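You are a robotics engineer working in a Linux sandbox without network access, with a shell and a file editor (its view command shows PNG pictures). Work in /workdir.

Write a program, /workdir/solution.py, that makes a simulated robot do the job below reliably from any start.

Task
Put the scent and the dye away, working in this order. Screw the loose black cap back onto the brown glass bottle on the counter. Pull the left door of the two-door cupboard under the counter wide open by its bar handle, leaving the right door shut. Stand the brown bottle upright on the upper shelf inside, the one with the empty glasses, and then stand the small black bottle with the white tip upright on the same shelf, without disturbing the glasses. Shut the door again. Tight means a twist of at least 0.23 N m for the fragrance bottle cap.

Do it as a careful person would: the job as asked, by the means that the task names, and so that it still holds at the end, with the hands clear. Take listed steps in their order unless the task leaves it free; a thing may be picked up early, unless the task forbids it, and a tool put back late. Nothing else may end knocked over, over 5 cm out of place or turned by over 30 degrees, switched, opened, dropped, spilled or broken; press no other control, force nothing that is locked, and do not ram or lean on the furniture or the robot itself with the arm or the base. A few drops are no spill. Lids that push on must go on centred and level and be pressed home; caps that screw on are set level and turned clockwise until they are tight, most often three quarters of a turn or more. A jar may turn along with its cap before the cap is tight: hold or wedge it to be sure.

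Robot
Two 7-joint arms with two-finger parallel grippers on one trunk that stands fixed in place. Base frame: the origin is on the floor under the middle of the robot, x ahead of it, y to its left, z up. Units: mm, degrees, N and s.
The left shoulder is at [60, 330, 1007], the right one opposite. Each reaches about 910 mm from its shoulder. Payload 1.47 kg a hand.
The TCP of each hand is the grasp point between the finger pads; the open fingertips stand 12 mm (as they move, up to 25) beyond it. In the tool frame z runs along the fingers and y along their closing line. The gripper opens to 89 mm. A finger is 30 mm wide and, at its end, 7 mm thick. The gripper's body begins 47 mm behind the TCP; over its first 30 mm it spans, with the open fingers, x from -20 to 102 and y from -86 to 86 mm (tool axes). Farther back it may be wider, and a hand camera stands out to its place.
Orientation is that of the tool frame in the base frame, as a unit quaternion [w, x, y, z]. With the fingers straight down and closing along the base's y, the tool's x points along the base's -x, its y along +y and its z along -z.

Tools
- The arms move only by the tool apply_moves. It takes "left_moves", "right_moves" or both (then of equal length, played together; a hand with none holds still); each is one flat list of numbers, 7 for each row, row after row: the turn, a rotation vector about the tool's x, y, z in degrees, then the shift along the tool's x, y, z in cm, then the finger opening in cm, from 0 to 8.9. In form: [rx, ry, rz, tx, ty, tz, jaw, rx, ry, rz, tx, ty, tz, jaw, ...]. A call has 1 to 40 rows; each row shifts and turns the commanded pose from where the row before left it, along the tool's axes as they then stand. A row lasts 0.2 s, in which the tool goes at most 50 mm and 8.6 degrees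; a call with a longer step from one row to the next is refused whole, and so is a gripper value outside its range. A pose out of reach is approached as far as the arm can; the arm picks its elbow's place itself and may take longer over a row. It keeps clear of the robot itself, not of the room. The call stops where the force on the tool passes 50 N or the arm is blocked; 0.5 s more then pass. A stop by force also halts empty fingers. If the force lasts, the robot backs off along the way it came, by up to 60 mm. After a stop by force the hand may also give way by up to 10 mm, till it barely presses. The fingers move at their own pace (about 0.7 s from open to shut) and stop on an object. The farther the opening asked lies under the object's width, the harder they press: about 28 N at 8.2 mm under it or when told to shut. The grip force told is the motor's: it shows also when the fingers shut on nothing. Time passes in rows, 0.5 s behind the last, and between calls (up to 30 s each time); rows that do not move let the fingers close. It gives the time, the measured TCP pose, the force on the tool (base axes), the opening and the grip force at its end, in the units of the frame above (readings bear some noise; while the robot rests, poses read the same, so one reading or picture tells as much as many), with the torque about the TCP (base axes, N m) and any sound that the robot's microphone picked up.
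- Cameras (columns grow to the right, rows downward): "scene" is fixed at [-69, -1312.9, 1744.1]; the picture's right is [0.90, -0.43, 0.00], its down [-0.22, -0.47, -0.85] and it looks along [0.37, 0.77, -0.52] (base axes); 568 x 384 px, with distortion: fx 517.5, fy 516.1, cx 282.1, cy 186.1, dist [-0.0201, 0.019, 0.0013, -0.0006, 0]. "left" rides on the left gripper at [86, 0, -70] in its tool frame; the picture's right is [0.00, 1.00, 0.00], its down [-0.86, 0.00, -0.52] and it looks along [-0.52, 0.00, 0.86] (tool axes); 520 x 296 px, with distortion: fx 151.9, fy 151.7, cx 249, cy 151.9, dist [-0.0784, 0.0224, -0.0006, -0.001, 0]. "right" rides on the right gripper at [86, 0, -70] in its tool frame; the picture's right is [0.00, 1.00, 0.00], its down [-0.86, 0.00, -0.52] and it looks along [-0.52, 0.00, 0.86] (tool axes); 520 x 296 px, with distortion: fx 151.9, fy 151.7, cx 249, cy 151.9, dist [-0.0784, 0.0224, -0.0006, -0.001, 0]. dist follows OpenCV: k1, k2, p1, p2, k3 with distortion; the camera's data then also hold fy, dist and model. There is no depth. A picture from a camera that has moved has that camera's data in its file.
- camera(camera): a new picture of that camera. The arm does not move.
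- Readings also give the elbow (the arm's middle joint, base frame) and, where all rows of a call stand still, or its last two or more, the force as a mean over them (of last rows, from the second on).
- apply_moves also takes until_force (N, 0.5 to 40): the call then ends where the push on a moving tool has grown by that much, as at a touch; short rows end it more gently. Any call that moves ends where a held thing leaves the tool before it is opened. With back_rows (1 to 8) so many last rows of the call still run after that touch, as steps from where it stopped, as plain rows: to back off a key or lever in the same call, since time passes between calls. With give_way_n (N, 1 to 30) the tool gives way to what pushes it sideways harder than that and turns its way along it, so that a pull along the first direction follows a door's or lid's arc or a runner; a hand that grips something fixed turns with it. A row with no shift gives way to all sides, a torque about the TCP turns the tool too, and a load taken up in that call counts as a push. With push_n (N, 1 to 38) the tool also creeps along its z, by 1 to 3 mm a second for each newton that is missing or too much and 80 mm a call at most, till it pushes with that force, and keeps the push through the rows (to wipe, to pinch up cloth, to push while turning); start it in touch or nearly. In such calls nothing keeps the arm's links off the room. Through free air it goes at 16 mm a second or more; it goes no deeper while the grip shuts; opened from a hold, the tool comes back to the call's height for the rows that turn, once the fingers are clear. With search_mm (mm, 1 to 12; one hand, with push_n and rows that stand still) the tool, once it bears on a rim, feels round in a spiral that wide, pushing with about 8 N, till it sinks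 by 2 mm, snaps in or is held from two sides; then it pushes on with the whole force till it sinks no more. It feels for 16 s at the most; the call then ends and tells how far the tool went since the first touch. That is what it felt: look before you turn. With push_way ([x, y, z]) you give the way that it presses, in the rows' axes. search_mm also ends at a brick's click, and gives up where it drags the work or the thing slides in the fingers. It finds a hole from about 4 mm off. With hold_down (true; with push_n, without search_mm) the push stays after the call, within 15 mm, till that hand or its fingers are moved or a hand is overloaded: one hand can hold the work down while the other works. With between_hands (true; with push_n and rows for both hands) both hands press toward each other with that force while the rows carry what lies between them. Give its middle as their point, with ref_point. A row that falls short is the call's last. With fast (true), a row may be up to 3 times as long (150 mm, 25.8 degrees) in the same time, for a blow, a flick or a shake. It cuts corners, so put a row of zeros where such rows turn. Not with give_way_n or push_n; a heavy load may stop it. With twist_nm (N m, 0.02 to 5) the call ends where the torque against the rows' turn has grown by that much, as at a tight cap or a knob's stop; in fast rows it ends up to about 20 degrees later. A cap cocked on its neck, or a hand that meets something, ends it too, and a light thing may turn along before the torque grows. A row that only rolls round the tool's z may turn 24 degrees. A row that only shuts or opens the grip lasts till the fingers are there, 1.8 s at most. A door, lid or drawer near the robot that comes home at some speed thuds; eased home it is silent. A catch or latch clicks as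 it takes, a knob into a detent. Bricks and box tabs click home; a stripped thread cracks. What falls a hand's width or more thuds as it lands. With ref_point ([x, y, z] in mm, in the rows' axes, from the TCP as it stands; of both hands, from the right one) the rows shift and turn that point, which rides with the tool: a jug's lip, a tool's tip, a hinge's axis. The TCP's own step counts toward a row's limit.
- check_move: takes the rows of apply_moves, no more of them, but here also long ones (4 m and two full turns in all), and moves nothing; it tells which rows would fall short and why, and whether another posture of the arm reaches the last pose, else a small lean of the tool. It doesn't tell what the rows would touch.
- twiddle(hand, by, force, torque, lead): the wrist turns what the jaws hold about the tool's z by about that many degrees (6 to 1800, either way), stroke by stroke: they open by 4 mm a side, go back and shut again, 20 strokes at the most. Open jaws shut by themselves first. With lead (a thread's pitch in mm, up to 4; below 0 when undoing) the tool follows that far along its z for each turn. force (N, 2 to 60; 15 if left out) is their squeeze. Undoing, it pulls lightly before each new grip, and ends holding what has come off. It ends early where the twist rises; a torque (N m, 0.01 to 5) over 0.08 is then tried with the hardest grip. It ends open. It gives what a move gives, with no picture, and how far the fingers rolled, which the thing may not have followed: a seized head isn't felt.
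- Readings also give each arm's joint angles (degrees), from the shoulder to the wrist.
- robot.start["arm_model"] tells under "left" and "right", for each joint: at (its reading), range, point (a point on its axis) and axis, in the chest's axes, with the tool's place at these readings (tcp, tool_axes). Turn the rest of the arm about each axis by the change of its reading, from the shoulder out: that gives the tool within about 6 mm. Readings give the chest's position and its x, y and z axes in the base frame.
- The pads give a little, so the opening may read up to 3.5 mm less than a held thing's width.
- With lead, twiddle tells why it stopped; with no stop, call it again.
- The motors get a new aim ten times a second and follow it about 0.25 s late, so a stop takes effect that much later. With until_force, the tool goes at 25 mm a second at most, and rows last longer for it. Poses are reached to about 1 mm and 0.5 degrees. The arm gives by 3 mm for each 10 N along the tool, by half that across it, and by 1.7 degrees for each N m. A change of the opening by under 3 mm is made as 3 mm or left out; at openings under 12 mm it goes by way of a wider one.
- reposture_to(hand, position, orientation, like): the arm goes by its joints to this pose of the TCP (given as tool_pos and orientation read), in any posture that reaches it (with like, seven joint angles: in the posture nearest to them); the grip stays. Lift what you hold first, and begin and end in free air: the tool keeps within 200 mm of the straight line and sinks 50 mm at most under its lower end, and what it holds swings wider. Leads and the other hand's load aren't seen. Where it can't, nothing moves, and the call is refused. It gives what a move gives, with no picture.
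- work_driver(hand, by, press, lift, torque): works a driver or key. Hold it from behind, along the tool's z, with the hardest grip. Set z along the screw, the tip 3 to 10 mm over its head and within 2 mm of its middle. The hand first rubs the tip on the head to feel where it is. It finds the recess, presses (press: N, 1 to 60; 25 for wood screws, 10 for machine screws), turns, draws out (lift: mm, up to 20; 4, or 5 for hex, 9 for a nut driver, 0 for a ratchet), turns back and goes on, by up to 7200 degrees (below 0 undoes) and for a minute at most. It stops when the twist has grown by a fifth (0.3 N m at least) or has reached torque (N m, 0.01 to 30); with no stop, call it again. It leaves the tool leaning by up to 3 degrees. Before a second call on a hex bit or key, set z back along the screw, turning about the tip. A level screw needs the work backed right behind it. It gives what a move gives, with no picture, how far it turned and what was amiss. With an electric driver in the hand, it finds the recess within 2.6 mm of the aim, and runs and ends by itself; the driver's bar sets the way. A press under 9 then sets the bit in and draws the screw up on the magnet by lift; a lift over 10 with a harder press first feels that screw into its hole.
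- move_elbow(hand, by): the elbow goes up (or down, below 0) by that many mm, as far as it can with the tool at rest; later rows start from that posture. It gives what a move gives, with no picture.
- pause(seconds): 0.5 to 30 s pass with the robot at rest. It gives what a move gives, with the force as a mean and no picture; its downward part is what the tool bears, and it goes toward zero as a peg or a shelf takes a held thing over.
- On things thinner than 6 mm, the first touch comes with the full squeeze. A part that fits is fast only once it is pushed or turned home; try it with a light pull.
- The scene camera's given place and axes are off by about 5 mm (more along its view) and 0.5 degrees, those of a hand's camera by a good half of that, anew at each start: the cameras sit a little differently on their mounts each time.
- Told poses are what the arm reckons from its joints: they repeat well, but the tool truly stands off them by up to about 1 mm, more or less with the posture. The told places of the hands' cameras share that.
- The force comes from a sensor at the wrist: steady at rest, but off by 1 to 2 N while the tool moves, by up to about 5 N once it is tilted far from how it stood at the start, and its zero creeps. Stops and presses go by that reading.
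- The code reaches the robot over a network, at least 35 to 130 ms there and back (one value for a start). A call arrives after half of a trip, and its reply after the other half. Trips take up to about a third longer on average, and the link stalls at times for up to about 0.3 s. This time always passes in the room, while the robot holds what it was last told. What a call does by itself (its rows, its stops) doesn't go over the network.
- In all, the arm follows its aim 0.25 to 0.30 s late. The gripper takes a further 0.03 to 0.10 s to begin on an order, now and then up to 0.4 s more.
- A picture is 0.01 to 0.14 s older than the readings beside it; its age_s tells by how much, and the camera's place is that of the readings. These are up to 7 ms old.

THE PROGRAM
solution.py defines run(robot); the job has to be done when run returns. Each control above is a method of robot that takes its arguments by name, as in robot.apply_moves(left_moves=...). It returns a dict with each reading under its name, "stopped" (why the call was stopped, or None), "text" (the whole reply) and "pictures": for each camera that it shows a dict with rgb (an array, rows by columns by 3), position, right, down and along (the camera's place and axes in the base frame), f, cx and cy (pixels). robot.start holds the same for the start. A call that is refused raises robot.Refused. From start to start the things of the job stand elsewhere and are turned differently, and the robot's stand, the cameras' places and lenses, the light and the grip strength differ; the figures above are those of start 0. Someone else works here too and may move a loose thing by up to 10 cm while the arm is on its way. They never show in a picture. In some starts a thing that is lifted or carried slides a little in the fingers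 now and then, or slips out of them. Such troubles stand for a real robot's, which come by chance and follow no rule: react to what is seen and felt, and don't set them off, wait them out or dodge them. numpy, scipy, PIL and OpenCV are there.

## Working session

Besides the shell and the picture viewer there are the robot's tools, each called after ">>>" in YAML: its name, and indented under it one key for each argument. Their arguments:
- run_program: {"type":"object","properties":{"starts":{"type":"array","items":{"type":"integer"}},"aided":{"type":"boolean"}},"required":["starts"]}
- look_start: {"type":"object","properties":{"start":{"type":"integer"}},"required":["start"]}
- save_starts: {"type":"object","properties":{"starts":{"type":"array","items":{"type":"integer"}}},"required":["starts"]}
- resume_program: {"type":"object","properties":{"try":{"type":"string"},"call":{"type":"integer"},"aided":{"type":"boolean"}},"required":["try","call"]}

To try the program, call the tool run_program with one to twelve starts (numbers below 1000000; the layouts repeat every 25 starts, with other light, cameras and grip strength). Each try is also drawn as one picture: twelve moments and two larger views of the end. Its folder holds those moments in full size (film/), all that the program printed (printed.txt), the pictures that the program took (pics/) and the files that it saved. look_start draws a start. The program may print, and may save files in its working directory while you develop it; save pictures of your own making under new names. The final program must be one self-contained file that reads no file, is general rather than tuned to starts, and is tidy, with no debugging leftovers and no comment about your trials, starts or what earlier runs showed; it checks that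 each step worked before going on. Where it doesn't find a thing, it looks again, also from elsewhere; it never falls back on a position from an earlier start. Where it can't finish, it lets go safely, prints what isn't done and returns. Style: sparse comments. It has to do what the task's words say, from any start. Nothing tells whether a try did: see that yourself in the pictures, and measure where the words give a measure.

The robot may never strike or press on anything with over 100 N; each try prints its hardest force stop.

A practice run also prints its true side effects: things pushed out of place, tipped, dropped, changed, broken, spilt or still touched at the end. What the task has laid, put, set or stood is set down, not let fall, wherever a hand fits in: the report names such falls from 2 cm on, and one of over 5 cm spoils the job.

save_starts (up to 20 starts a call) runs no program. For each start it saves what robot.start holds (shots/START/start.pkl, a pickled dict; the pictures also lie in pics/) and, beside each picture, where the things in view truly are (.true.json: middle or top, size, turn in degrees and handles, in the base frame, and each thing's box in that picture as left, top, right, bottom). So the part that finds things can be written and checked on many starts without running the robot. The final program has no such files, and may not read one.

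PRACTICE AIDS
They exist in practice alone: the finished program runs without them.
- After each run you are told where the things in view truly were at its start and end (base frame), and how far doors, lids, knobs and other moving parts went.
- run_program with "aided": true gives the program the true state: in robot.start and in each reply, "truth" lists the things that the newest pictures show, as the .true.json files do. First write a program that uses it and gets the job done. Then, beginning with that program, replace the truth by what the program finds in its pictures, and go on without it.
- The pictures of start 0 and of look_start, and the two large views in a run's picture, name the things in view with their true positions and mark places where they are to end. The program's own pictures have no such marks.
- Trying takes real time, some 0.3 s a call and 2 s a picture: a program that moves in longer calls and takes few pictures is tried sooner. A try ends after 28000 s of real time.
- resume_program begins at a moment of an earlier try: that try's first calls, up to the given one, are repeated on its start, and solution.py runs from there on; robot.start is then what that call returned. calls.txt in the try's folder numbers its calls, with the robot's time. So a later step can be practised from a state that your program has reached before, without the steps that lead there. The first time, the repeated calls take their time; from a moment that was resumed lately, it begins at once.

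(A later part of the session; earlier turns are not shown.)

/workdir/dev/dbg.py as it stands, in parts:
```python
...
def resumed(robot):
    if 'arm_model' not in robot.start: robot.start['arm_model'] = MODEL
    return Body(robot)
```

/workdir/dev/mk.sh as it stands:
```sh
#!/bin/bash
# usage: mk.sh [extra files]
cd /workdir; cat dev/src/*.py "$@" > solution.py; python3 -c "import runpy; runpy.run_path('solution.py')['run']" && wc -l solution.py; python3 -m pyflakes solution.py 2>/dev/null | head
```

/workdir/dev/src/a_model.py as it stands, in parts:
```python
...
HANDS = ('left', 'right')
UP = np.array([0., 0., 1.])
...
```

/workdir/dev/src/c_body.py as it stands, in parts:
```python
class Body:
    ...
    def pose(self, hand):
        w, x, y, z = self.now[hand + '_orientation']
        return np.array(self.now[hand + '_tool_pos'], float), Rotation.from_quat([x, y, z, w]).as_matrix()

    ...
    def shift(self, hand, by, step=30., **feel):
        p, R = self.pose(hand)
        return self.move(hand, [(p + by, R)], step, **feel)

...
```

View /tmp/m.png

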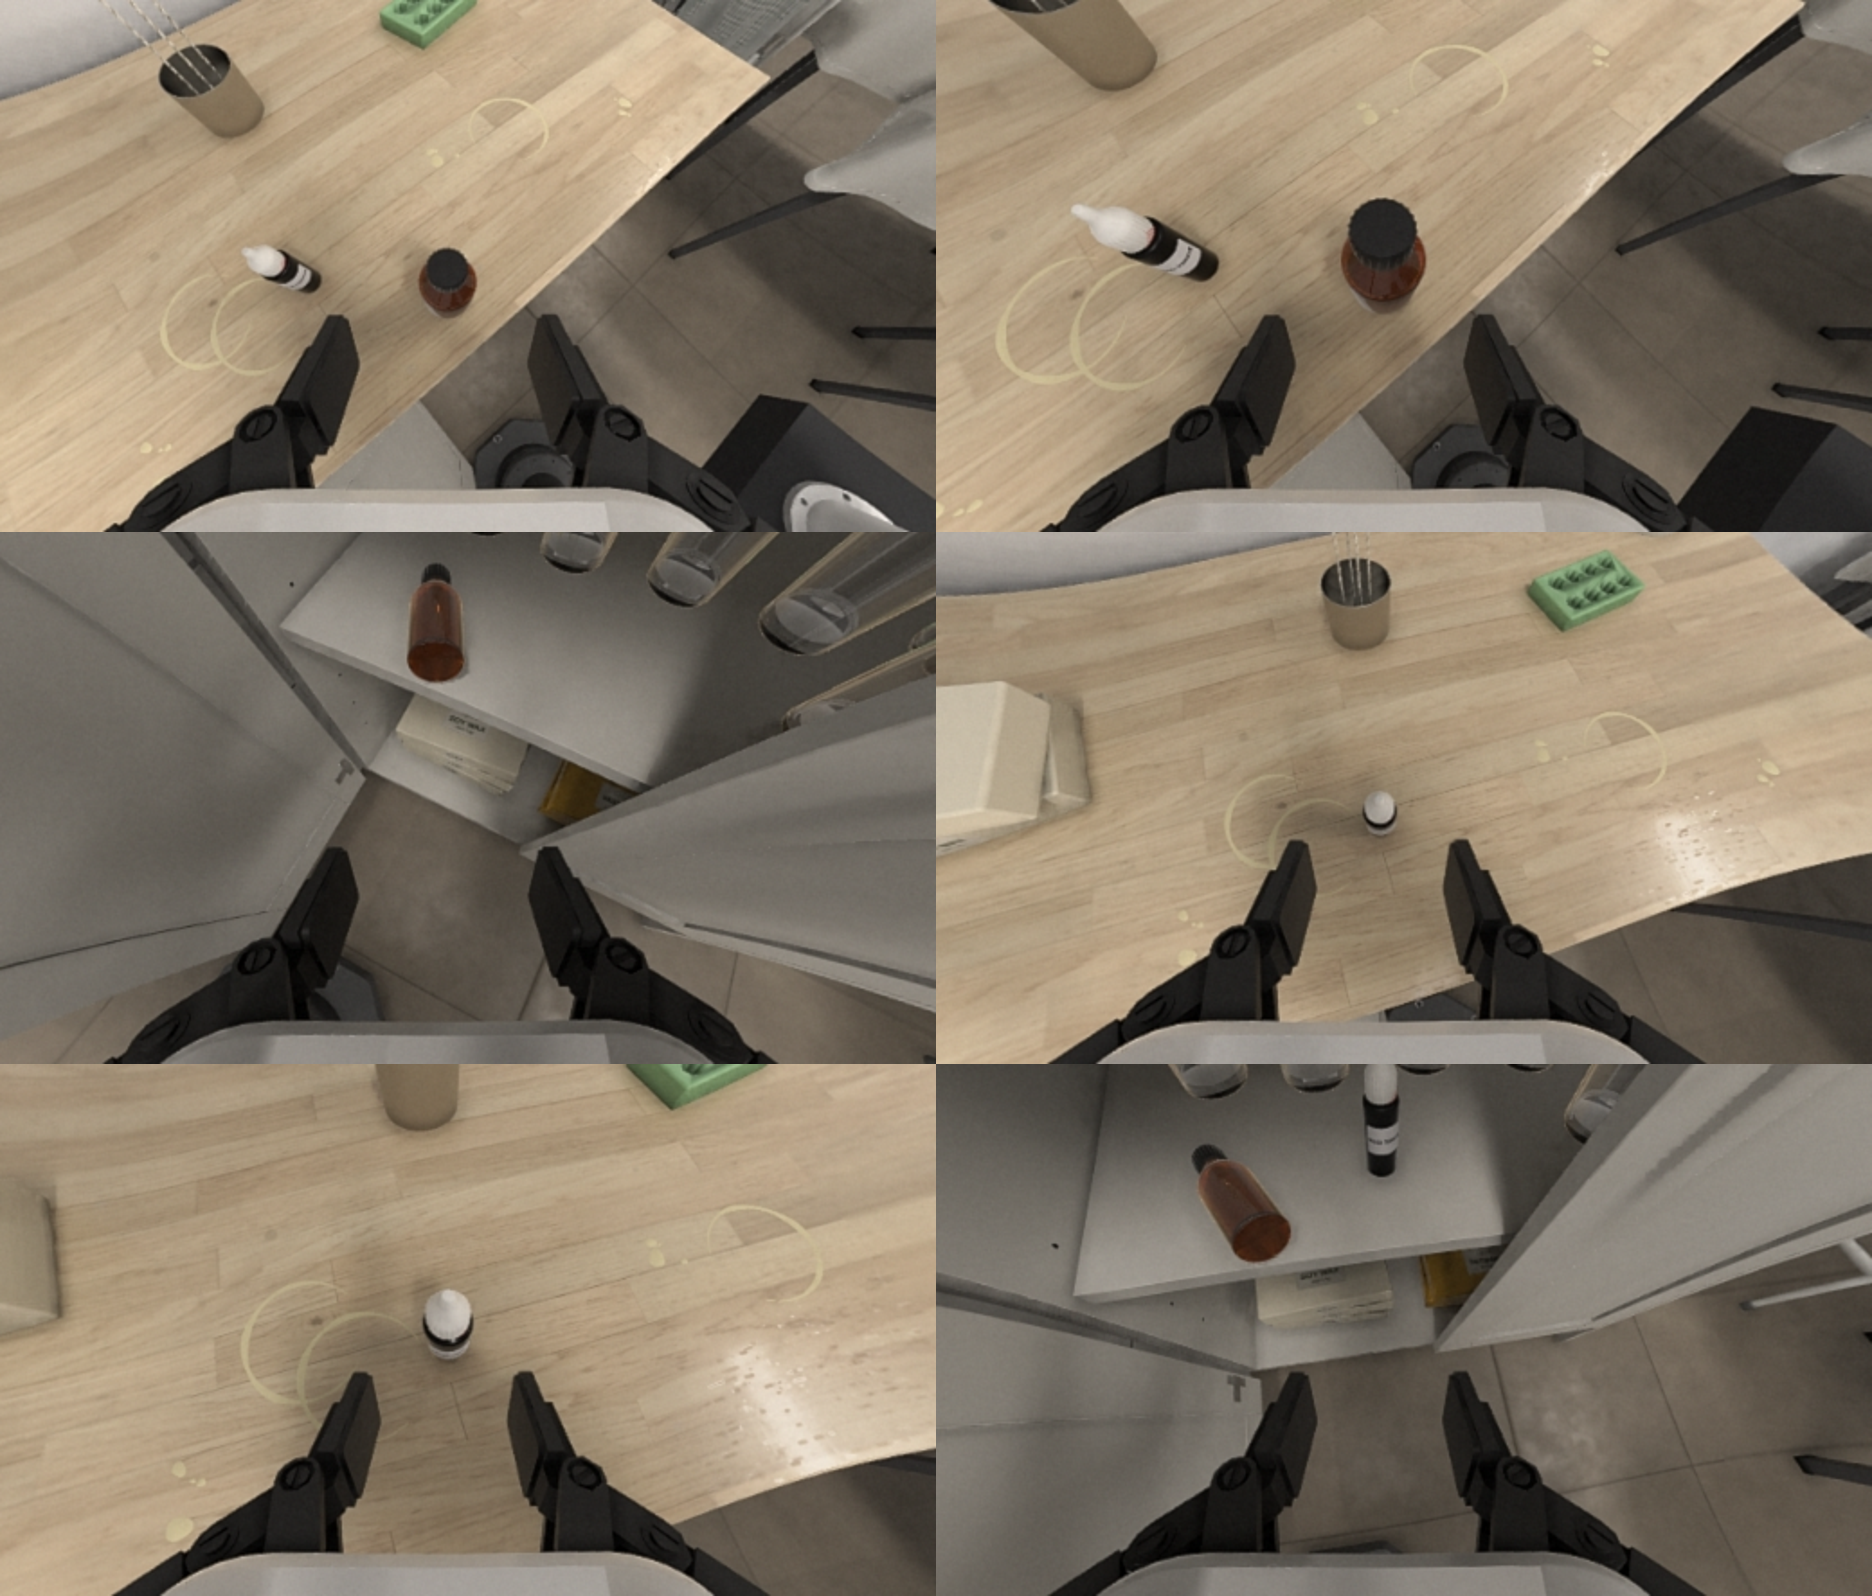

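View /workdir/runs/020_start8/film.png

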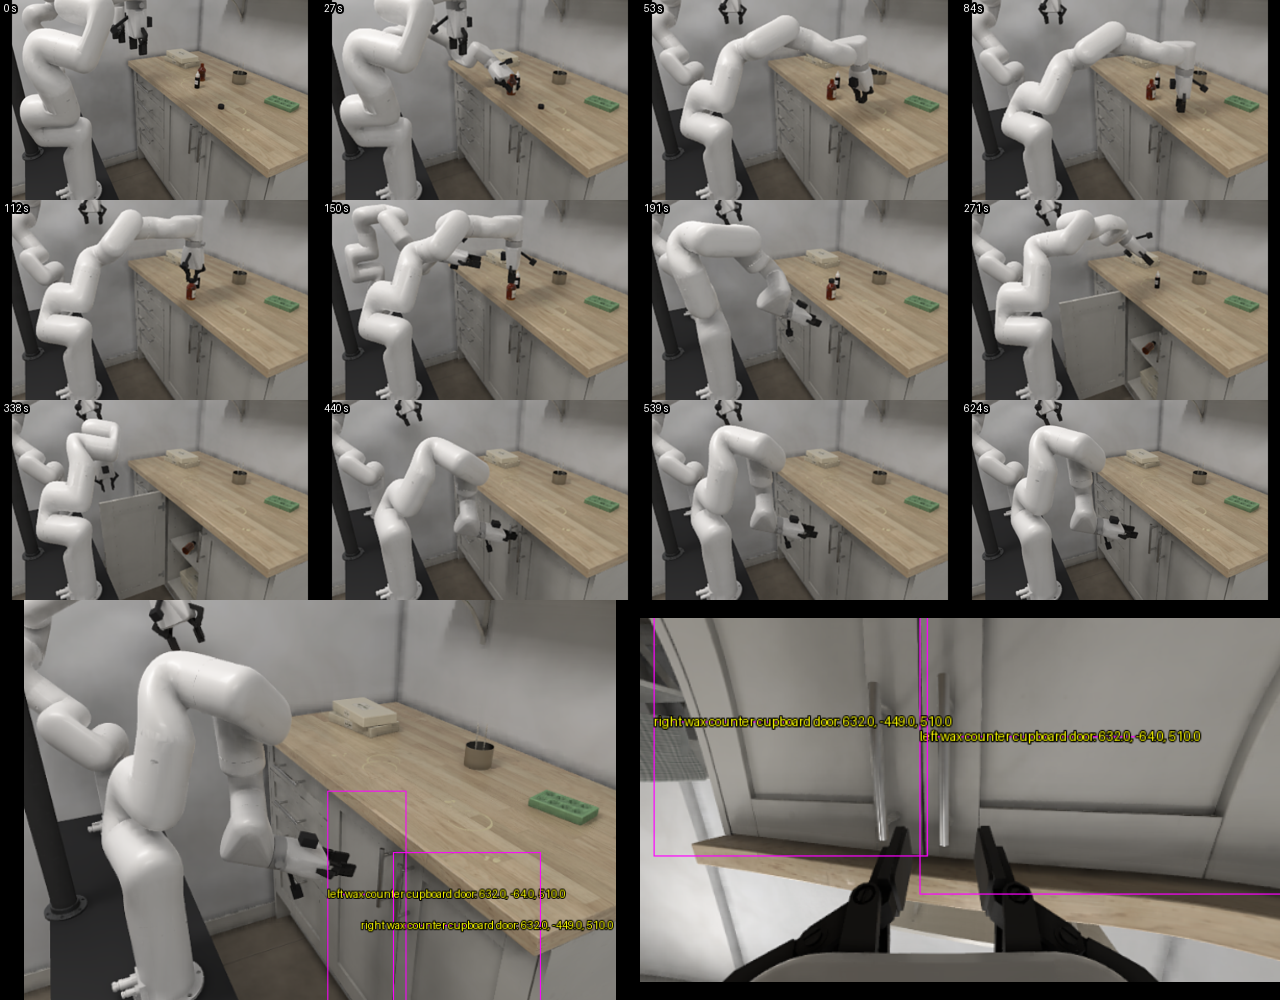

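```bash
cd /workdir; cat runs/020_start7/log.txt | cut -c1-330 | sed -n 1,110p
```

```text
   survey (array([523.8, 169.8,   0. ]), -0.1) {'bottle': [806.2, 51.8], 'dye': [611.2, 128.8], 'cap': [608.6, -223.4]}
   #1 t5.9 apply_ l7  p[309.5, 370.1, 1245.8] F[0.1, 0.5, -0.2] T[-0.07, 0.01, 0.01] w88.9/0 
  > left to park the left hand n293 cost 0.3 lead True tag  q [  33.  -35.  -20.   97.  -13.  116. -130.] dev 0.4
   #2 t15.5 apply_ r28  p[757.6, 1.2, 1074.1] F[0.2, 0.1, -0.4] T[0.03, -0.04, 0.01] w76.0/0 
  > right to the bottle n460 cost 1.3 lead True tag [47. 28.] q [ 50.  35. -38.  82.  89.  35. -83.] dev 1.3
   look 3 bottle {'bottle': [803.4, 53.6], 'dye': [611.2, 128.8], 'cap': [608.6, -223.4]}
   #4 t17.4 apply_ r3  p[755.7, 0.9, 989.5] F[0.0, -0.2, -0.7] T[0.07, -0.06, 0.0] w76.0/0 
   look 5 bottle {'bottle': [803.2, 54.0], 'dye': [611.2, 128.8], 'cap': [608.6, -223.4]}
   #6 t19.6 apply_ r4  p[804.1, 53.8, 952.9] F[0.1, -0.3, 0.4] T[0.0, 0.01, 0.03] w76.0/0 
   #7 t21.3 apply_ r1  p[803.5, 54.6, 952.1] F[0.2, -0.4, -0.2] T[0.03, -0.03, 0.06] w45.6/28 
   #8 t22.5 apply_ r3  p[803.5, 54.3, 981.6] F[0.2, -0.1, -1.6] T[0.02, -0.02, 0.02] w45.6/28 
   #9 t26.6 apply_ r6  p[604.1, -20.1, 983.2] F[0.8, 0.2, 2.5] T[0.06, -0.01, 0.0] w46.4/28 
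  > right to set the bottle down n327 cost 1.7 lead True tag [604. -20. 910.] q [  45.   19.  -32.  111.   89.   59. -118.] dev 1.0
   #10 t27.7 apply_ r12 {'until_force': 4.0} p[604.0, -20.4, 981.2] F[0.4, -0.6, -0.8] T[0.04, 0.01, 0.05] w46.0/28 stopped in row 3 (right hand): the force on the tool changed by as muc
   #11 t28.9 apply_ r1  p[604.0, -20.3, 982.2] F[0.0, -0.3, -0.3] T[0.05, -0.02, 0.01] w76.4/0 
   #12 t30.5 apply_ r5  p[587.3, -88.1, 1074.6] F[-0.2, -0.1, -0.3] T[0.05, -0.03, -0.02] w76.4/0 
   #13 t37.8 apply_ r14  p[604.5, -20.3, 1083.7] F[0.2, -0.2, 0.1] T[0.02, 0.03, 0.0] w76.4/0 
  > right to the bottle n218 cost 1.7 lead True tag 90 q [ 44.  41. -33.  43.  21. 100. -98.] dev 0.7
   look 14 bottle {'dye': [611.2, 128.8], 'cap': [608.6, -223.4], 'bottle': [603.6, -19.7]}
   #15 t39.9 apply_ r5  p[603.4, -19.4, 975.2] F[0.0, -0.1, 0.4] T[0.01, 0.0, 0.0] w76.4/0 
   #16 t41.6 apply_ r1  p[603.3, -19.5, 974.9] F[0.1, -0.3, 0.2] T[0.05, 0.01, 0.0] w46.7/28 
   #17 t42.8 apply_ r1  p[603.3, -19.5, 974.9] F[0.0, -0.4, 0.1] T[0.05, 0.0, 0.0] w76.4/0 
   #18 t44.4 apply_ r5  p[603.7, -19.7, 975.3] F[0.5, 0.0, 0.0] T[0.01, 0.06, 0.0] w76.4/0 
   #19 t46.1 apply_ r1  p[603.4, -19.8, 975.0] F[0.1, -0.1, -0.2] T[0.03, 0.02, 0.01] w44.8/28 
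   #20 t47.1 apply_ r1  p[603.4, -19.8, 975.0] F[0.3, 0.0, -0.1] T[0.01, 0.04, 0.01] w76.4/0 
   #21 t48.6 apply_ r4  p[602.9, -19.3, 1075.2] F[-0.1, 0.0, 0.7] T[0.0, 0.0, 0.01] w76.4/0 
   #22 t53.2 apply_ r10  p[609.9, -223.8, 1075.7] F[0.1, 0.2, -0.2] T[-0.02, 0.03, 0.0] w47.5/0 
  > right to the cap n224 cost 1.0 lead True tag 90 q [ 57.  29. -65.  77.  26.  90.  10.] dev 0.9
   look 23 cap {'dye': [611.2, 128.8], 'cap': [612.9, -222.4], 'bottle': [603.5, -19.8]}
   #24 t55.6 apply_ r7  p[612.5, -222.2, 937.6] F[-0.1, 0.1, 0.0] T[-0.03, -0.01, 0.0] w47.5/0 
   #25 t56.6 apply_ r1  p[612.3, -222.0, 937.3] F[-0.2, -0.1, 0.0] T[0.02, -0.03, 0.0] w27.4/28 
   #26 t57.6 apply_ r1  p[612.4, -222.0, 937.4] F[0.0, -0.1, 0.0] T[0.02, -0.01, 0.01] w47.5/0 
   #27 t59.2 apply_ r5  p[612.5, -222.3, 938.0] F[0.3, 0.0, -0.2] T[0.0, 0.04, 0.0] w47.5/0 
   #28 t60.4 apply_ r1  p[612.4, -222.2, 937.6] F[0.1, 0.0, -0.1] T[0.01, 0.02, 0.01] w27.7/28 
   #29 t62.8 apply_ r9  p[612.3, -221.7, 1067.6] F[0.0, 0.1, 0.0] T[-0.03, 0.0, 0.0] w27.7/28 
   #30 t73.4 apply_ r40  p[611.4, -57.3, 1061.1] F[0.2, -0.1, 0.2] T[0.01, 0.02, 0.0] w27.7/27 
   #31 t76.0 apply_ r10  p[603.7, -20.8, 1067.5] F[0.2, -0.2, 0.3] T[0.03, 0.02, 0.0] w27.7/28 
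   #32 t77.0 repost r  dev 1.1 p[603.9, -20.4, 1067.3] F[0.2, -0.2, 0.1] T[0.02, 0.02, 0.0] w27.7/28 
   #33 t78.0 apply_ r1  p[602.6, -19.7, 1068.2] F[-0.1, 0.1, 0.3] T[-0.01, 0.0, 0.01] w27.7/28 
  > right to the neck n40 cost 1.7 lead False tag  q [  47.   39.  -36.   50.   22.   96. -144.] dev 0.7
   look 34 bottle {'dye': [611.2, 128.8], 'bottle': [604.5, -19.9]}
   #35 t79.3 apply_ r2  p[603.5, -19.7, 1043.7] F[0.0, 0.1, 0.0] T[-0.02, 0.01, 0.0] w27.7/28 
   #36 t80.4 pause r {'seconds': 0.5} p[603.6, -19.7, 1043.4] F[0.0, 0.0, 0.0] T[0.0, 0.0, 0.01] w27.7/28 
   #37 t82.4 apply_ r10 {'until_force': 3.0} p[603.1, -19.2, 1033.2] F[0.2, -0.1, 0.2] T[-0.01, -0.04, 0.0] w27.7/28 stopped in row 8 (right hand): the force on the tool changed by as muc
   #38 t83.6 apply_ r2  p[603.8, -20.4, 1067.2] F[0.1, 0.1, -1.4] T[-0.01, 0.01, 0.0] w27.7/28 
Trouble: the cap did not sink onto the neck.
   #39 t87.0 apply_ r5  p[612.0, -159.2, 1013.4] F[-0.2, 0.1, 2.7] T[-0.13, 0.05, 0.0] w27.4/28 stopped in row 5 (right hand): the force on the tool passed its limit  stops so far: 1, the hardest at 63 N
Trouble: the right hand was stopped (stopped in row 5 (right hand): the force on the tool passed its limit at 63 N (the readings are from after the stop); the commanded pose is now the measured one).
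Trouble: the cap was not found.
   #40 t89.8 apply_ r2  p[625.5, -178.3, 1014.3] F[-0.7, 1.0, 3.2] T[0.23, 0.02, 0.0] w27.7/28 stopped in row 2 (right hand): the force on the tool passed its limit  stops so far: 2, the hardest at 63 N
Trouble: the right hand was stopped (stopped in row 2 (right hand): the force on the tool passed its limit at 60 N (the readings are from after the stop); the commanded pose is now the measured one).
Trouble: the cap was not found.
   #41 t92.6 apply_ r2  p[627.4, -185.7, 1012.9] F[-1.1, 0.3, 3.8] T[0.07, 0.19, 0.03] w27.7/28 stopped in row 2 (right hand): the force on the tool passed its limit  stops so far: 3, the hardest at 63 N
Trouble: the right hand was stopped (stopped in row 2 (right hand): the force on the tool passed its limit at 60 N (the readings are from after the stop); the commanded pose is now the measured one).
Trouble: the cap was not found.
Trouble: no way was found to set the cap down.
Not done: setting the cap on, tightening the cap, opening the door, shelving the brown bottle, shelving the dye, shutting the door.
```

```bash
cd /workdir; for d in runs/020_start{2,3,9,11}; do echo == $d; grep -nE "w(2[0-9]|4[3-6]|1[0-4])\.[0-9]/([0-9]|1[0-9]|2[0-5]) |Trouble|heard" $d/log.txt | cut -c1-220 | head -24; done; head -5 runs/020_start8/calls.txt; sed -n 118,134p runs/020_start8/calls.txt | cut -c1-200
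```

```text
== runs/020_start2
160:   #146 t352.9 apply_ r12 {'until_force': 10.0} p[539.4, -119.7, 823.5] F[2.5, 7.4, -7.9] T[0.0, 0.18, -0.53] w11.5/28  heard: click
168:   #153 t366.7 apply_ r12 {'until_force': 10.0} p[538.1, -121.0, 767.2] F[1.3, 11.0, 0.2] T[0.03, 0.03, -0.1] w11.2/29  heard: click
176:   #160 t380.1 apply_ r12 {'until_force': 10.0} p[538.8, -121.0, 767.9] F[0.8, 8.4, 0.0] T[-0.18, -0.03, -0.03] w11.2/28  heard: click
184:   #167 t393.7 apply_ r12 {'until_force': 10.0} p[538.1, -121.1, 767.1] F[1.0, 7.6, 0.0] T[-0.11, -0.02, -0.02] w11.2/28  heard: click
192:   #174 t407.5 apply_ r12 {'until_force': 10.0} p[538.2, -120.8, 767.5] F[-1.8, 6.3, 0.1] T[-0.09, -0.16, -0.12] w11.2/28  heard: click
195:Trouble: the door did not get there.
202:   #184 t421.5 apply_ r11 {'until_force': 10.0} p[538.6, -121.1, 767.1] F[-0.7, 4.1, 0.4] T[0.05, 0.01, -0.06] w11.2/28  heard: click
210:   #191 t433.9 apply_ r11 {'until_force': 10.0} p[538.4, -120.8, 767.6] F[0.3, 5.6, 0.3] T[-0.07, 0.08, -0.12] w11.2/28  heard: click
218:   #198 t447.3 apply_ r11 {'until_force': 10.0} p[538.5, -120.9, 767.2] F[0.2, 4.3, 0.4] T[-0.06, 0.18, 0.01] w11.2/28  heard: click
226:   #205 t460.1 apply_ r11 {'until_force': 10.0} p[538.0, -120.7, 767.0] F[-3.2, 0.6, 2.1] T[-0.01, 0.0, -0.15] w11.2/28  heard: click
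234:   #212 t473.4 apply_ r11 {'until_force': 10.0} p[538.0, -120.6, 766.2] F[-2.5, -1.2, -2.6] T[0.04, 0.04, -0.14] w11.2/28  heard: click
237:Trouble: the door did not get there.
244:   #222 t487.1 apply_ r12 {'until_force': 10.0} p[538.7, -120.9, 767.8] F[-3.5, -2.1, 6.0] T[-0.04, 0.24, -0.04] w11.2/28  heard: click
252:   #229 t500.6 apply_ r11 {'until_force': 10.0} p[538.9, -121.0, 766.9] F[-1.2, -1.8, 1.2] T[-0.01, 0.0, 0.2] w11.2/28  heard: click
260:   #236 t513.3 apply_ r11 {'until_force': 10.0} p[539.1, -121.0, 767.1] F[-0.4, -2.0, 1.0] T[0.01, 0.06, 0.08] w11.2/28  heard: click
268:   #243 t527.1 apply_ r11 {'until_force': 10.0} p[538.7, -120.9, 767.0] F[-1.1, -3.1, 4.5] T[0.01, 0.07, 0.2] w11.2/28  heard: click
276:   #250 t540.5 apply_ r12 {'until_force': 10.0} p[538.9, -121.1, 766.4] F[-2.5, -1.7, 0.3] T[0.04, 0.17, 0.14] w11.2/28  heard: click
279:Trouble: the door did not get there.
286:   #260 t554.0 apply_ r11 {'until_force': 10.0} p[539.2, -121.2, 767.1] F[-1.3, -2.6, 1.6] T[0.01, 0.01, 0.11] w11.2/28  heard: click
294:   #267 t566.3 apply_ r11 {'until_force': 10.0} p[538.5, -121.0, 767.5] F[-3.2, -0.7, 5.8] T[-0.02, 0.1, 0.07] w11.2/28  heard: click
302:   #274 t581.1 apply_ r12 {'until_force': 10.0} p[539.6, -121.2, 767.2] F[-1.0, -2.0, 1.4] T[-0.05, 0.11, 0.0] w11.2/27  heard: click
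310:   #281 t594.5 apply_ r11 {'until_force': 10.0} p[538.8, -121.1, 767.6] F[-0.7, -3.5, 3.9] T[-0.23, 0.17, 0.09] w11.2/28  heard: click
318:   #288 t608.0 apply_ r12 {'until_force': 10.0} p[539.3, -121.0, 767.8] F[-0.7, -0.9, 5.6] T[0.02, -0.12, 0.11] w11.2/28  heard: click
321:Trouble: the door did not get there.
== runs/020_start3
10:   #7 t20.7 apply_ r1  p[799.2, -123.0, 951.6] F[0.4, 0.5, -0.7] T[0.04, -0.05, 0.01] w46.4/22 
11:   #8 t21.9 apply_ r3  p[798.6, -122.4, 981.0] F[0.4, 0.5, -2.1] T[0.01, -0.03, -0.02] w46.4/22 
12:   #9 t25.3 apply_ r6  p[630.3, -250.3, 978.9] F[0.7, 0.6, -2.4] T[0.05, -0.03, 0.03] w46.4/22 
14:   #10 t27.8 apply_ r11 {'until_force': 4.0} p[630.5, -250.6, 951.3] F[0.9, 0.2, -0.6] T[0.05, -0.03, -0.01] w46.4/22 stopped in row 10 (right hand): the force on the tool changed by as mu
21:   #16 t39.9 apply_ r1  p[704.5, -121.7, 940.8] F[0.0, 0.0, -0.4] T[0.0, 0.0, -0.02] w27.5/22 
22:   #17 t41.1 apply_ r3  p[704.5, -121.6, 971.0] F[0.3, 0.2, -0.3] T[-0.03, 0.03, -0.01] w27.5/22 
23:   #18 t44.1 apply_ r3  p[639.8, -92.9, 968.4] F[0.2, 0.0, -0.4] T[-0.01, 0.04, 0.0] w27.5/22 
25:   #19 t46.7 apply_ r11 {'until_force': 4.0} p[641.5, -94.4, 940.7] F[-0.4, -0.2, 1.0] T[0.0, 0.0, 0.01] w27.5/21 stopped in row 10 (right hand): the force on the tool changed by as mu
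32:   #25 t56.4 apply_ r1  p[628.0, -250.0, 974.1] F[-0.2, -0.3, 0.1] T[0.01, -0.02, -0.01] w45.4/22 
35:   #28 t60.9 apply_ r1  p[628.3, -249.9, 974.5] F[0.4, -0.2, -0.2] T[0.03, 0.06, 0.0] w46.4/22 
45:   #37 t75.2 apply_ r1  p[645.8, -90.1, 937.7] F[0.2, -0.2, 0.1] T[0.02, 0.05, 0.0] w28.2/22 
48:   #40 t79.3 apply_ r1  p[646.4, -89.7, 937.6] F[0.2, -0.2, 0.1] T[0.02, 0.04, 0.0] w27.5/22 
49:   #41 t81.7 apply_ r9  p[646.0, -89.3, 1066.9] F[0.1, -0.4, 0.0] T[0.06, 0.02, 0.0] w27.5/22 
50:   #42 t87.0 apply_ r14  p[627.6, -250.0, 1068.1] F[0.0, 0.0, -0.1] T[0.0, 0.01, 0.0] w27.5/22 
53:   #44 t88.5 apply_ r2  p[628.3, -250.0, 1044.0] F[0.1, -0.5, -0.1] T[0.07, 0.03, 0.0] w27.5/22 
54:   #45 t89.5 pause r {'seconds': 0.5} p[628.2, -249.9, 1043.4] F[0.1, -0.5, 0.0] T[0.07, 0.03, 0.0] w27.5/22 
55:   #46 t91.0 apply_ r10 {'until_force': 3.0} p[628.3, -250.0, 1037.6] F[-0.3, -0.3, 0.6] T[0.05, -0.01, 0.0] w27.5/22 stopped in row 5 (right hand): the force on the tool changed by as muc
56:   #47 t92.7 apply_ r5  p[628.5, -249.9, 1037.5] F[-0.5, -0.4, 4.2] T[0.05, 0.04, 0.01] w27.5/22 
57:   #48 t93.8 apply_ r3  p[627.5, -249.8, 1040.5] F[0.1, -0.1, 0.0] T[0.01, 0.03, -0.01] w27.5/22 
58:   #49 t96.3 apply_ r9 {'until_force': 3.0} p[627.6, -250.0, 1027.3] F[0.5, -0.4, 0.3] T[0.05, 0.06, -0.01] w27.5/22 stopped in row 9 (right hand): the force on the tool changed by as muc
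59:   #50 t101.7 apply_ r23 {'push_n': 9.0} p[628.0, -250.6, 1024.8] F[-1.6, -1.0, 8.3] T[0.0, 0.14, 0.02] w27.5/22 
68:   #57 t125.0 apply_ l1  p[627.2, -251.3, 951.6] F[2.1, -1.2, 0.5] T[0.06, 0.18, -0.02] w46.1/21 
69:   #58 t126.0 pause l {'seconds': 0.5} p[627.2, -251.3, 951.6] F[1.9, -1.2, 0.4] T[0.06, 0.16, 0.0] w46.1/21 
70:   #59 t127.0 apply_ r1  p[628.8, -251.1, 1025.4] F[0.9, -2.5, 0.5] T[-0.07, 0.0, 0.0] w27.5/22 
== runs/020_start9
139:   #126 t283.6 apply_ r6  p[226.2, 257.6, 828.0] F[-0.3, 0.7, 3.7] T[0.05, -0.04, 0.02] w44.8/0 
141:Trouble: the bar is not in the fingers.
154:   #141 t308.6 apply_ r11 {'until_force': 10.0} p[529.2, -121.6, 824.9] F[-1.7, 0.3, 0.9] T[-0.05, 0.03, 0.07] w12.0/28 stopped in row 9 (right hand): the force on the tool changed by as muc heard: click
== runs/020_start11
150:   #137 t334.8 apply_ r10 {'until_force': 10.0} p[530.5, -220.8, 824.8] F[-0.3, -0.6, 0.1] T[-0.11, 0.15, 0.16] w11.6/28 stopped in row 9 (right hand): the force on the tool changed by as muc heard: click
1 5.8 s apply_moves
2 14.0 s apply_moves
3 14.2 s camera
4 16.1 s apply_moves
5 16.2 s camera
118 301.4 s reposture_to
119 302.8 s apply_moves
120 303.9 s reposture_to
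121 305.7 s apply_moves
122 306.8 s reposture_to
123 308.7 s apply_moves
124 309.7 s reposture_to
125 310.6 s apply_moves
126 313.2 s apply_moves
127 315.6 s apply_moves
128 316.9 s apply_moves
129 319.3 s apply_moves
130 319.4 s camera
131 329.6 s apply_moves
132 330.6 s reposture_to
133 334.4 s apply_moves
134 335.5 s reposture_to
```

```bash
cd /workdir; ls runs/020_start7/pics runs/020_start3/pics | tr '\n' ' '; cat > /tmp/crop.py <<'E'
import sys,cv2,numpy as np
out,x0,y0,x1,y1,s,cols=sys.argv[1],*map(int,sys.argv[2:8])
ims=[cv2.resize(cv2.imread(f)[y0:y1,x0:x1],None,fx=s,fy=s,interpolation=cv2.INTER_CUBIC) for f in sys.argv[8:]]
ims=[(255*(i/255.)**.6).astype(np.uint8) for i in ims]
while len(ims)%cols: ims.append(ims[0]*0)
cv2.imwrite(out,np.vstack([np.hstack(ims[i:i+cols]) for i in range(0,len(ims),cols)]))
E
cp /tmp/crop.py dev/crop.py
```

```text
runs/020_start3/pics: 000_left.json 000_left.png 000_right.json 000_right.png 000_scene.json 000_scene.png 005_right.json 005_right.png 007_right.json 007_right.png 019_right.json 019_right.png 031_right.json 031_right.png 042_right.json 042_right.png 044_right.json 044_right.png 056_right.json 056_right.png 091_right.json 091_right.png 106_right.json 106_right.png 108_right.json 108_right.png 118_right.json 118_right.png 121_right.json 121_right.png 123_right.json 123_right.png 133_right.json 133_right.png 184_scene.json 184_scene.png 185_left.json 185_left.png 186_right.json 186_right.png 225_scene.json 225_scene.png 226_left.json 226_left.png 227_right.json 227_right.png 265_scene.json 265_scene.png 266_left.json 266_left.png 267_right.json 267_right.png  runs/020_start7/pics: 000_left.json 000_left.png 000_right.json 000_right.png 000_scene.json 000_scene.png 005_right.json 005_right.png 007_right.json 007_right.png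 019_right.json 019_right.png 030_right.json 030_right.png 043_right.json 043_right.png 
```

```bash
cd /workdir; python3 dev/crop.py /tmp/m.png 170 110 330 270 5 3 runs/020_start7/pics/043_right.png runs/020_start3/pics/056_right.png runs/020_start8/pics/056_right.png
```

```text
(no output)
```

View /tmp/m.png

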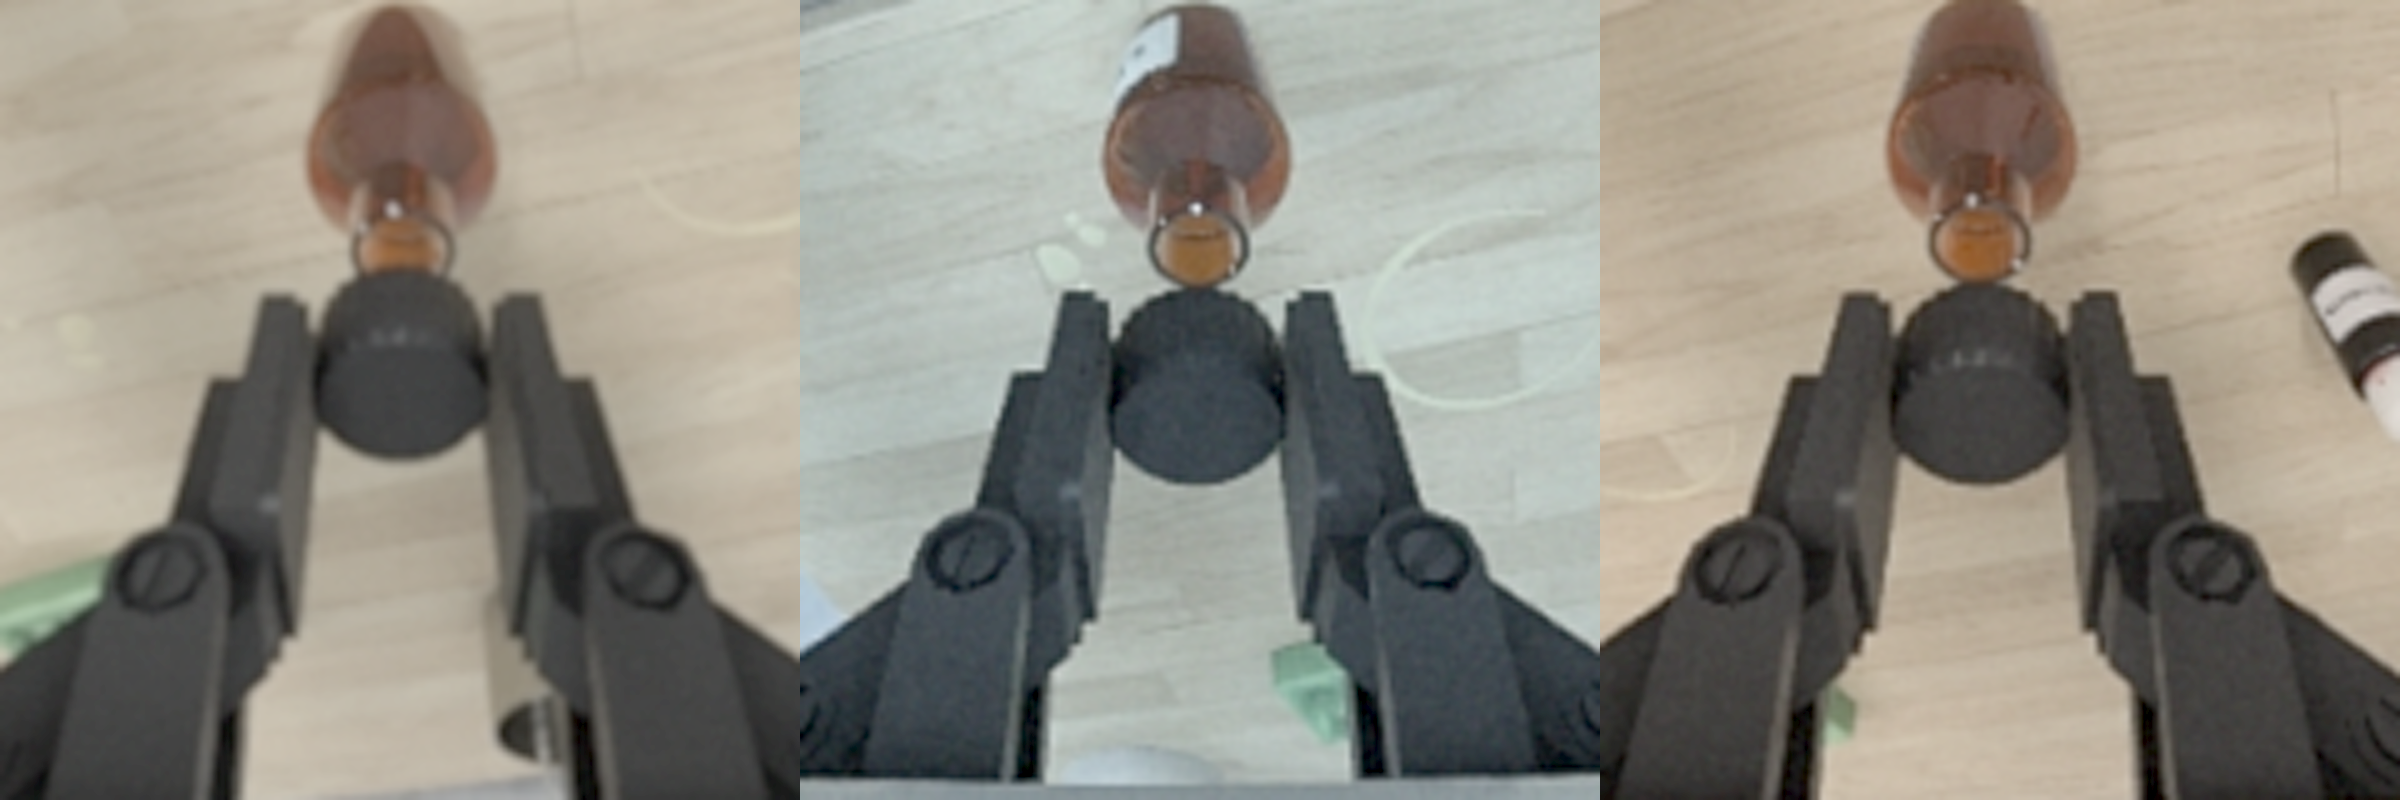

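```bash
cd /workdir; cat dev/e12.py | head -40; cat > dev/e13.py <<'E'

def run(robot):
    b = resumed(robot)
    h = max(HANDS, key=lambda h: b.now[h + '_grip_force'])
    b.jaw[h] = 0.
    def tr():
        r = robot.camera(camera=h); b.now = r
        p, R = b.pose(h)
        for t in r.get('truth', []):
            if 'oil' in t['name'] and 'cap' not in t['name']:
                print('   t', r['time_s'], 'w', r[h+'_gripper_width'], r[h+'_grip_force'], 'tcp', p, 'centre', t['centre'], 'in tool', R.T @ (np.array(t['centre']) - p), 'tilt', t.get('tilt'), t.get('foot_top_z'))
    tr()
    b.shift(h, 30 * UP, 15)
    for k in range(5): tr()
    p, R = b.pose(h)
    for k in range(6):
        b.shift(h, np.array([-12, -10, 8.]), 30); tr()
    for k in range(6):
        b.shift(h, np.array([12, 10, 0.]), 30); tr()
E
dev/mk.sh dev/dbg.py dev/e13.py
```

```text
def run(robot):
    global VERBOSE
    resumed(robot)
    job = Job(robot); b = job.body; h = 'right'
    job.cupboard = Cupboard(623, 178.5, 0); job.screwer = h
    foot = np.array([632.5, -92.3, TOP]); job.things = {'bottle': foot, 'dye': np.array([710., 63, TOP])}
    b.jaw[h] = 0; VERBOSE = False
    p0, R = b.pose(h); print(p0, R)
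    truth(b, 'right')
    VERBOSE = True
    job.load[h] = Load('cap', np.array([0, 0, 28.]), np.array([0, 0, -1.]))
    job.seat(h, np.array([633.6, -91.2, 938.]), R)
    job.load[h] = None
    job.roll(h, THREAD, 14, push_n=9.)
    job.loose.remove('cap'); job.things['bottle'] = np.r_[b.pose(h)[0][:2], TOP]
    job.let_go_upward(h, JAW['cap'], HOVER + 10)
    def tt(hand):
        def tr():
            t = [x for x in b.now.get('truth', []) if 'fragr' in x['name']]
            b.rest(.5)
            r = robot.camera(camera='right')
            print('   T', b.torque(h)[2], 'yaw', bearing(b.pose(h)[1][:, 0]), [{k: v for k, v in x.items() if k not in ('box', 'size', 'name')} for x in r['truth'] if 'fragr' in x['name']])
        job.shut_on(hand, 'cap'); start = b.pose(hand)[1]
        tr()
        job.roll(hand, 50, 10); tr()
        b.grip(hand, 38); job.roll(hand, -50); job.shut_on(hand, 'cap')
        for k in range(12):
            job.roll(hand, 5); b.rest(.5)
            if b.torque(hand)[2] > .26: break
        tr()
        b.grip(hand, 38); job.shut_on(hand, 'cap')
        job.roll(hand, 30, 5, twist_nm=.33); tr()
        b.grip(hand, 38); job.shut_on(hand, 'cap')
        for k in range(8):
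            job.roll(hand, 2); b.rest(.5)
            if b.torque(hand)[2] > .5: break
        tr()
    job.turn_tight = tt
1618 solution.py
```

>>> resume_program:
  try: "020_start7"
  call: 7
  aided: true

```text
start 7: the program crashed; ended at 21 s after 1 calls; force stops 0; side effects: oil lemon is still touched; picture: runs/021_start7/film.png
truly, at the start (base frame, mm): lemon fragrance bottle middle [801.0, 54.0, 960.0], turned 74.0 degrees; left wax counter cupboard door middle [532.0, -14.0, 510.0], turned to 0.0 degrees (shut 0.0, open 94.0); dye bottle middle [610.0, 131.0, 954.0], turned -90.0 degrees; dropper cap middle [610.0, 131.0, 989.0], turned -90.0 degrees; fragrance bottle cap middle [610.0, -220.0, 919.0], turned -90.0 degrees
truly, at the end (base frame, mm): lemon fragrance bottle middle [801.0, 54.0, 960.0], turned 75.0 degrees; left wax counter cupboard door middle [532.0, -14.0, 510.0], turned to 0.0 degrees (shut 0.0, open 94.0); dye bottle middle [610.0, 131.0, 954.0], turned -90.0 degrees; candle wick middle [887.0, -16.0, 973.0], turned 30.0 degrees; candle wick middle [902.0, 2.0, 973.0], turned -10.0 degrees; wick tin middle [903.0, -14.0, 940.0], turned -90.0 degrees; candle wick middle [903.0, -30.0, 973.0], turned -90.0 degrees; candle wick middle [919.0, -14.0, 973.0], turned -50.0 degrees; dropper cap middle [610.0, 131.0, 989.0], turned -90.0 degrees; decoration mould middle [843.0, -223.0, 921.0], turned -78.0 degrees; fragrance bottle cap middle [610.0, -220.0, 919.0], turned -90.0 degrees; soy wax slab middle [803.0, 456.0, 964.0], turned -93.0 degrees; soy wax slab middle [803.0, 456.0, 928.0], turned -82.0 degrees; top wax counter drawer middle [731.0, 424.0, 779.0], slid to 0.0 (shut 0.0, open 475.0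)
truly, parts that move: left wax counter cupboard door turns from 0 (shut) to 94 (open) degrees: 0 at the start, 0 to 0 on the way, 0 at the end; top wax counter drawer slides from 0 (shut) to 475 (open) mm: 0 at the start, 0 to 0 on the way, 0 at the end
Traceback (most recent call last):
  File "solution.py", line 1611, in run
    tr()
    ~~^^
  File "solution.py", line 1607, in tr
    p, R = b.pose(h)
           ~~~~~~^^^
  File "solution.py", line 480, in pose
    w, x, y, z = self.now[hand + '_orientation']
                 ~~~~~~~~^^^^^^^^^^^^^^^^^^^^^^^
KeyError: 'right_orientation'
```

>>> resume_program:
  try: "020_start8"
  call: 96
  aided: true

```text
start 8: the program crashed; ended at 233 s after 1 calls; force stops 0; side effects: oil lemon is still touched; picture: runs/022_start8/film.png
truly, at the start (base frame, mm): lemon fragrance bottle middle [835.0, 66.0, 960.0], turned 96.0 degrees; left wax counter cupboard door middle [632.0, -64.0, 510.0], turned to 0.0 degrees (shut 0.0, open 94.0); dye bottle middle [747.0, -20.0, 954.0], turned -90.0 degrees
truly, at the end (base frame, mm): lemon fragrance bottle middle [645.0, -122.0, 960.0], turned 60.0 degrees; left wax counter cupboard door middle [430.0, 122.0, 510.0], turned to 90.3 degrees (shut 0.0, open 94.0); dye bottle middle [747.0, -20.0, 954.0], turned -90.0 degrees; fragrance bottle cap middle [645.0, -122.0, 1006.0], turned 31.0 degrees; dropper cap middle [747.0, -20.0, 989.0], turned -90.0 degrees; candle wick middle [1003.0, -80.0, 973.0], turned -90.0 degrees; wick tin middle [1003.0, -64.0, 940.0], turned -90.0 degrees; decoration mould middle [980.0, -374.0, 921.0], turned -78.0 degrees
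truly, parts that move: left wax counter cupboard door turns from 0 (shut) to 94 (open) degrees: 0 at the start, 0 to 90.3 on the way, 90.3 at the end; top wax counter drawer slides from 0 (shut) to 475 (open) mm: 0 at the start, 0 to 0 on the way, 0 at the end; second wax counter drawer slides from 0 (shut) to 475 (open) mm: 0 at the start, 0 to 0 on the way, 0 at the end; right wax counter cupboard door turns from 0 (shut) to 94 (open) degrees: 0 at the start, 0 to 0 on the way, 0 at the end
Traceback (most recent call last):
  File "solution.py", line 1611, in run
    tr()
    ~~^^
  File "solution.py", line 1607, in tr
    p, R = b.pose(h)
           ~~~~~~^^^
  File "solution.py", line 480, in pose
    w, x, y, z = self.now[hand + '_orientation']
                 ~~~~~~~~^^^^^^^^^^^^^^^^^^^^^^^
KeyError: 'right_orientation'
```

```bash
cd /workdir; sed -i 's/r = robot.camera(camera=h); b.now = r/r = robot.camera(camera=h); n = b.now/; s/r\[h+/n[h+/g; s/r\[.time_s.\]/r.get("time_s")/' dev/e13.py; sed -i "s/for k in range(5): tr()/for k in range(3): tr()\n    b.rest(); tr()/; s/print('   t'/print('t'/" dev/e13.py; cat dev/e13.py; dev/mk.sh dev/dbg.py dev/e13.py
```

```text
def run(robot):
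    b = resumed(robot)
    h = max(HANDS, key=lambda h: b.now[h + '_grip_force'])
    b.jaw[h] = 0.
    def tr():
        r = robot.camera(camera=h); n = b.now
        p, R = b.pose(h)
        for t in r.get('truth', []):
            if 'oil' in t['name'] and 'cap' not in t['name']:
                print('t', r.get("time_s"), 'w', n[h+'_gripper_width'], n[h+'_grip_force'], 'tcp', p, 'centre', t['centre'], 'in tool', R.T @ (np.array(t['centre']) - p), 'tilt', t.get('tilt'), t.get('foot_top_z'))
    tr()
    b.shift(h, 30 * UP, 15)
    for k in range(3): tr()
    b.rest(); tr()
    p, R = b.pose(h)
    for k in range(6):
        b.shift(h, np.array([-12, -10, 8.]), 30); tr()
    for k in range(6):
        b.shift(h, np.array([12, 10, 0.]), 30); tr()
1619 solution.py
```

>>> resume_program:
  try: "020_start7"
  call: 7
  aided: true

```text
start 7: the program ran to its end; ended at 35 s after 31 calls; force stops 0; side effects: oil lemon is still touched; picture: runs/023_start7/film.png
truly, at the start (base frame, mm): lemon fragrance bottle middle [801.0, 54.0, 960.0], turned 74.0 degrees; left wax counter cupboard door middle [532.0, -14.0, 510.0], turned to 0.0 degrees (shut 0.0, open 94.0); dye bottle middle [610.0, 131.0, 954.0], turned -90.0 degrees; dropper cap middle [610.0, 131.0, 989.0], turned -90.0 degrees; fragrance bottle cap middle [610.0, -220.0, 919.0], turned -90.0 degrees
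truly, at the end (base frame, mm): lemon fragrance bottle middle [801.0, 54.0, 1038.0], turned 75.0 degrees; left wax counter cupboard door middle [532.0, -14.0, 510.0], turned to 0.0 degrees (shut 0.0, open 94.0); dye bottle middle [610.0, 131.0, 954.0], turned -90.0 degrees; candle wick middle [887.0, -16.0, 973.0], turned 30.0 degrees; candle wick middle [902.0, 2.0, 973.0], turned -10.0 degrees; candle wick middle [903.0, -30.0, 973.0], turned -90.0 degrees; candle wick middle [919.0, -14.0, 973.0], turned -50.0 degrees; wick tin middle [903.0, -14.0, 940.0], turned -90.0 degrees; dropper cap middle [610.0, 131.0, 989.0], turned -90.0 degrees; decoration mould middle [843.0, -223.0, 921.0], turned -78.0 degrees; soy wax slab middle [803.0, 456.0, 964.0], turned -93.0 degrees; soy wax slab middle [803.0, 456.0, 928.0], turned -82.0 degrees
truly, parts that move: left wax counter cupboard door turns from 0 (shut) to 94 (open) degrees: 0 at the start, 0 to 0 on the way, 0 at the end; top wax counter drawer slides from 0 (shut) to 475 (open) mm: 0 at the start, 0 to 0 on the way, 0 at the end
   #1 t22.6 apply_ r3  p[803.6, 54.2, 981.5] F[0.2, -0.1, -1.5] T[0.01, -0.01, 0.03] w45.6/28 
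   #2 t23.8 pause r {'seconds': 0.5} p[803.7, 54.0, 981.2] F[0.2, -0.1, -1.5] T[0.01, -0.01, 0.02] w45.6/28 
   #3 t24.8 apply_ r1  p[791.6, 44.3, 989.8] F[0.3, -0.2, -1.5] T[0.02, -0.01, 0.04] w45.6/28 
   #4 t25.8 apply_ r1  p[779.4, 34.5, 998.1] F[0.1, 0.2, -1.3] T[-0.01, -0.01, 0.0] w45.6/28 
   #5 t26.8 apply_ r1  p[767.2, 24.6, 1005.2] F[0.4, 0.1, -1.5] T[0.0, 0.0, 0.02] w45.6/28 
   #6 t27.8 apply_ r1  p[755.8, 14.4, 1013.3] F[0.3, 0.0, -1.5] T[0.01, -0.01, 0.02] w45.6/27 
   #7 t28.8 apply_ r1  p[743.3, 4.1, 1021.0] F[0.3, -0.2, -1.4] T[0.01, 0.01, 0.05] w45.6/28 
   #8 t29.8 apply_ r1  p[731.7, -5.4, 1028.8] F[0.2, 0.2, -1.5] T[-0.01, -0.01, 0.0] w45.6/28 
   #9 t30.7 apply_ r1  p[743.6, 4.1, 1029.7] F[0.1, -0.1, -1.7] T[0.03, -0.04, 0.01] w45.6/28 
   #10 t31.5 apply_ r1  p[756.4, 14.2, 1029.6] F[0.2, -0.2, -1.4] T[0.01, -0.01, 0.03] w45.6/28 
   #11 t32.4 apply_ r1  p[767.5, 24.5, 1029.9] F[0.1, -0.5, -1.3] T[0.04, -0.02, 0.04] w45.6/28 
   #12 t33.2 apply_ r1  p[779.2, 34.4, 1030.1] F[0.4, -0.3, -1.0] T[-0.01, 0.04, 0.06] w45.6/27 
   #13 t34.1 apply_ r1  p[792.3, 43.8, 1029.6] F[0.1, 0.0, -1.4] T[-0.01, -0.01, 0.0] w45.6/28 
   #14 t35.1 apply_ r1  p[803.6, 54.5, 1029.6] F[0.2, -0.2, -1.7] T[0.05, -0.03, 0.04] w45.6/27
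```

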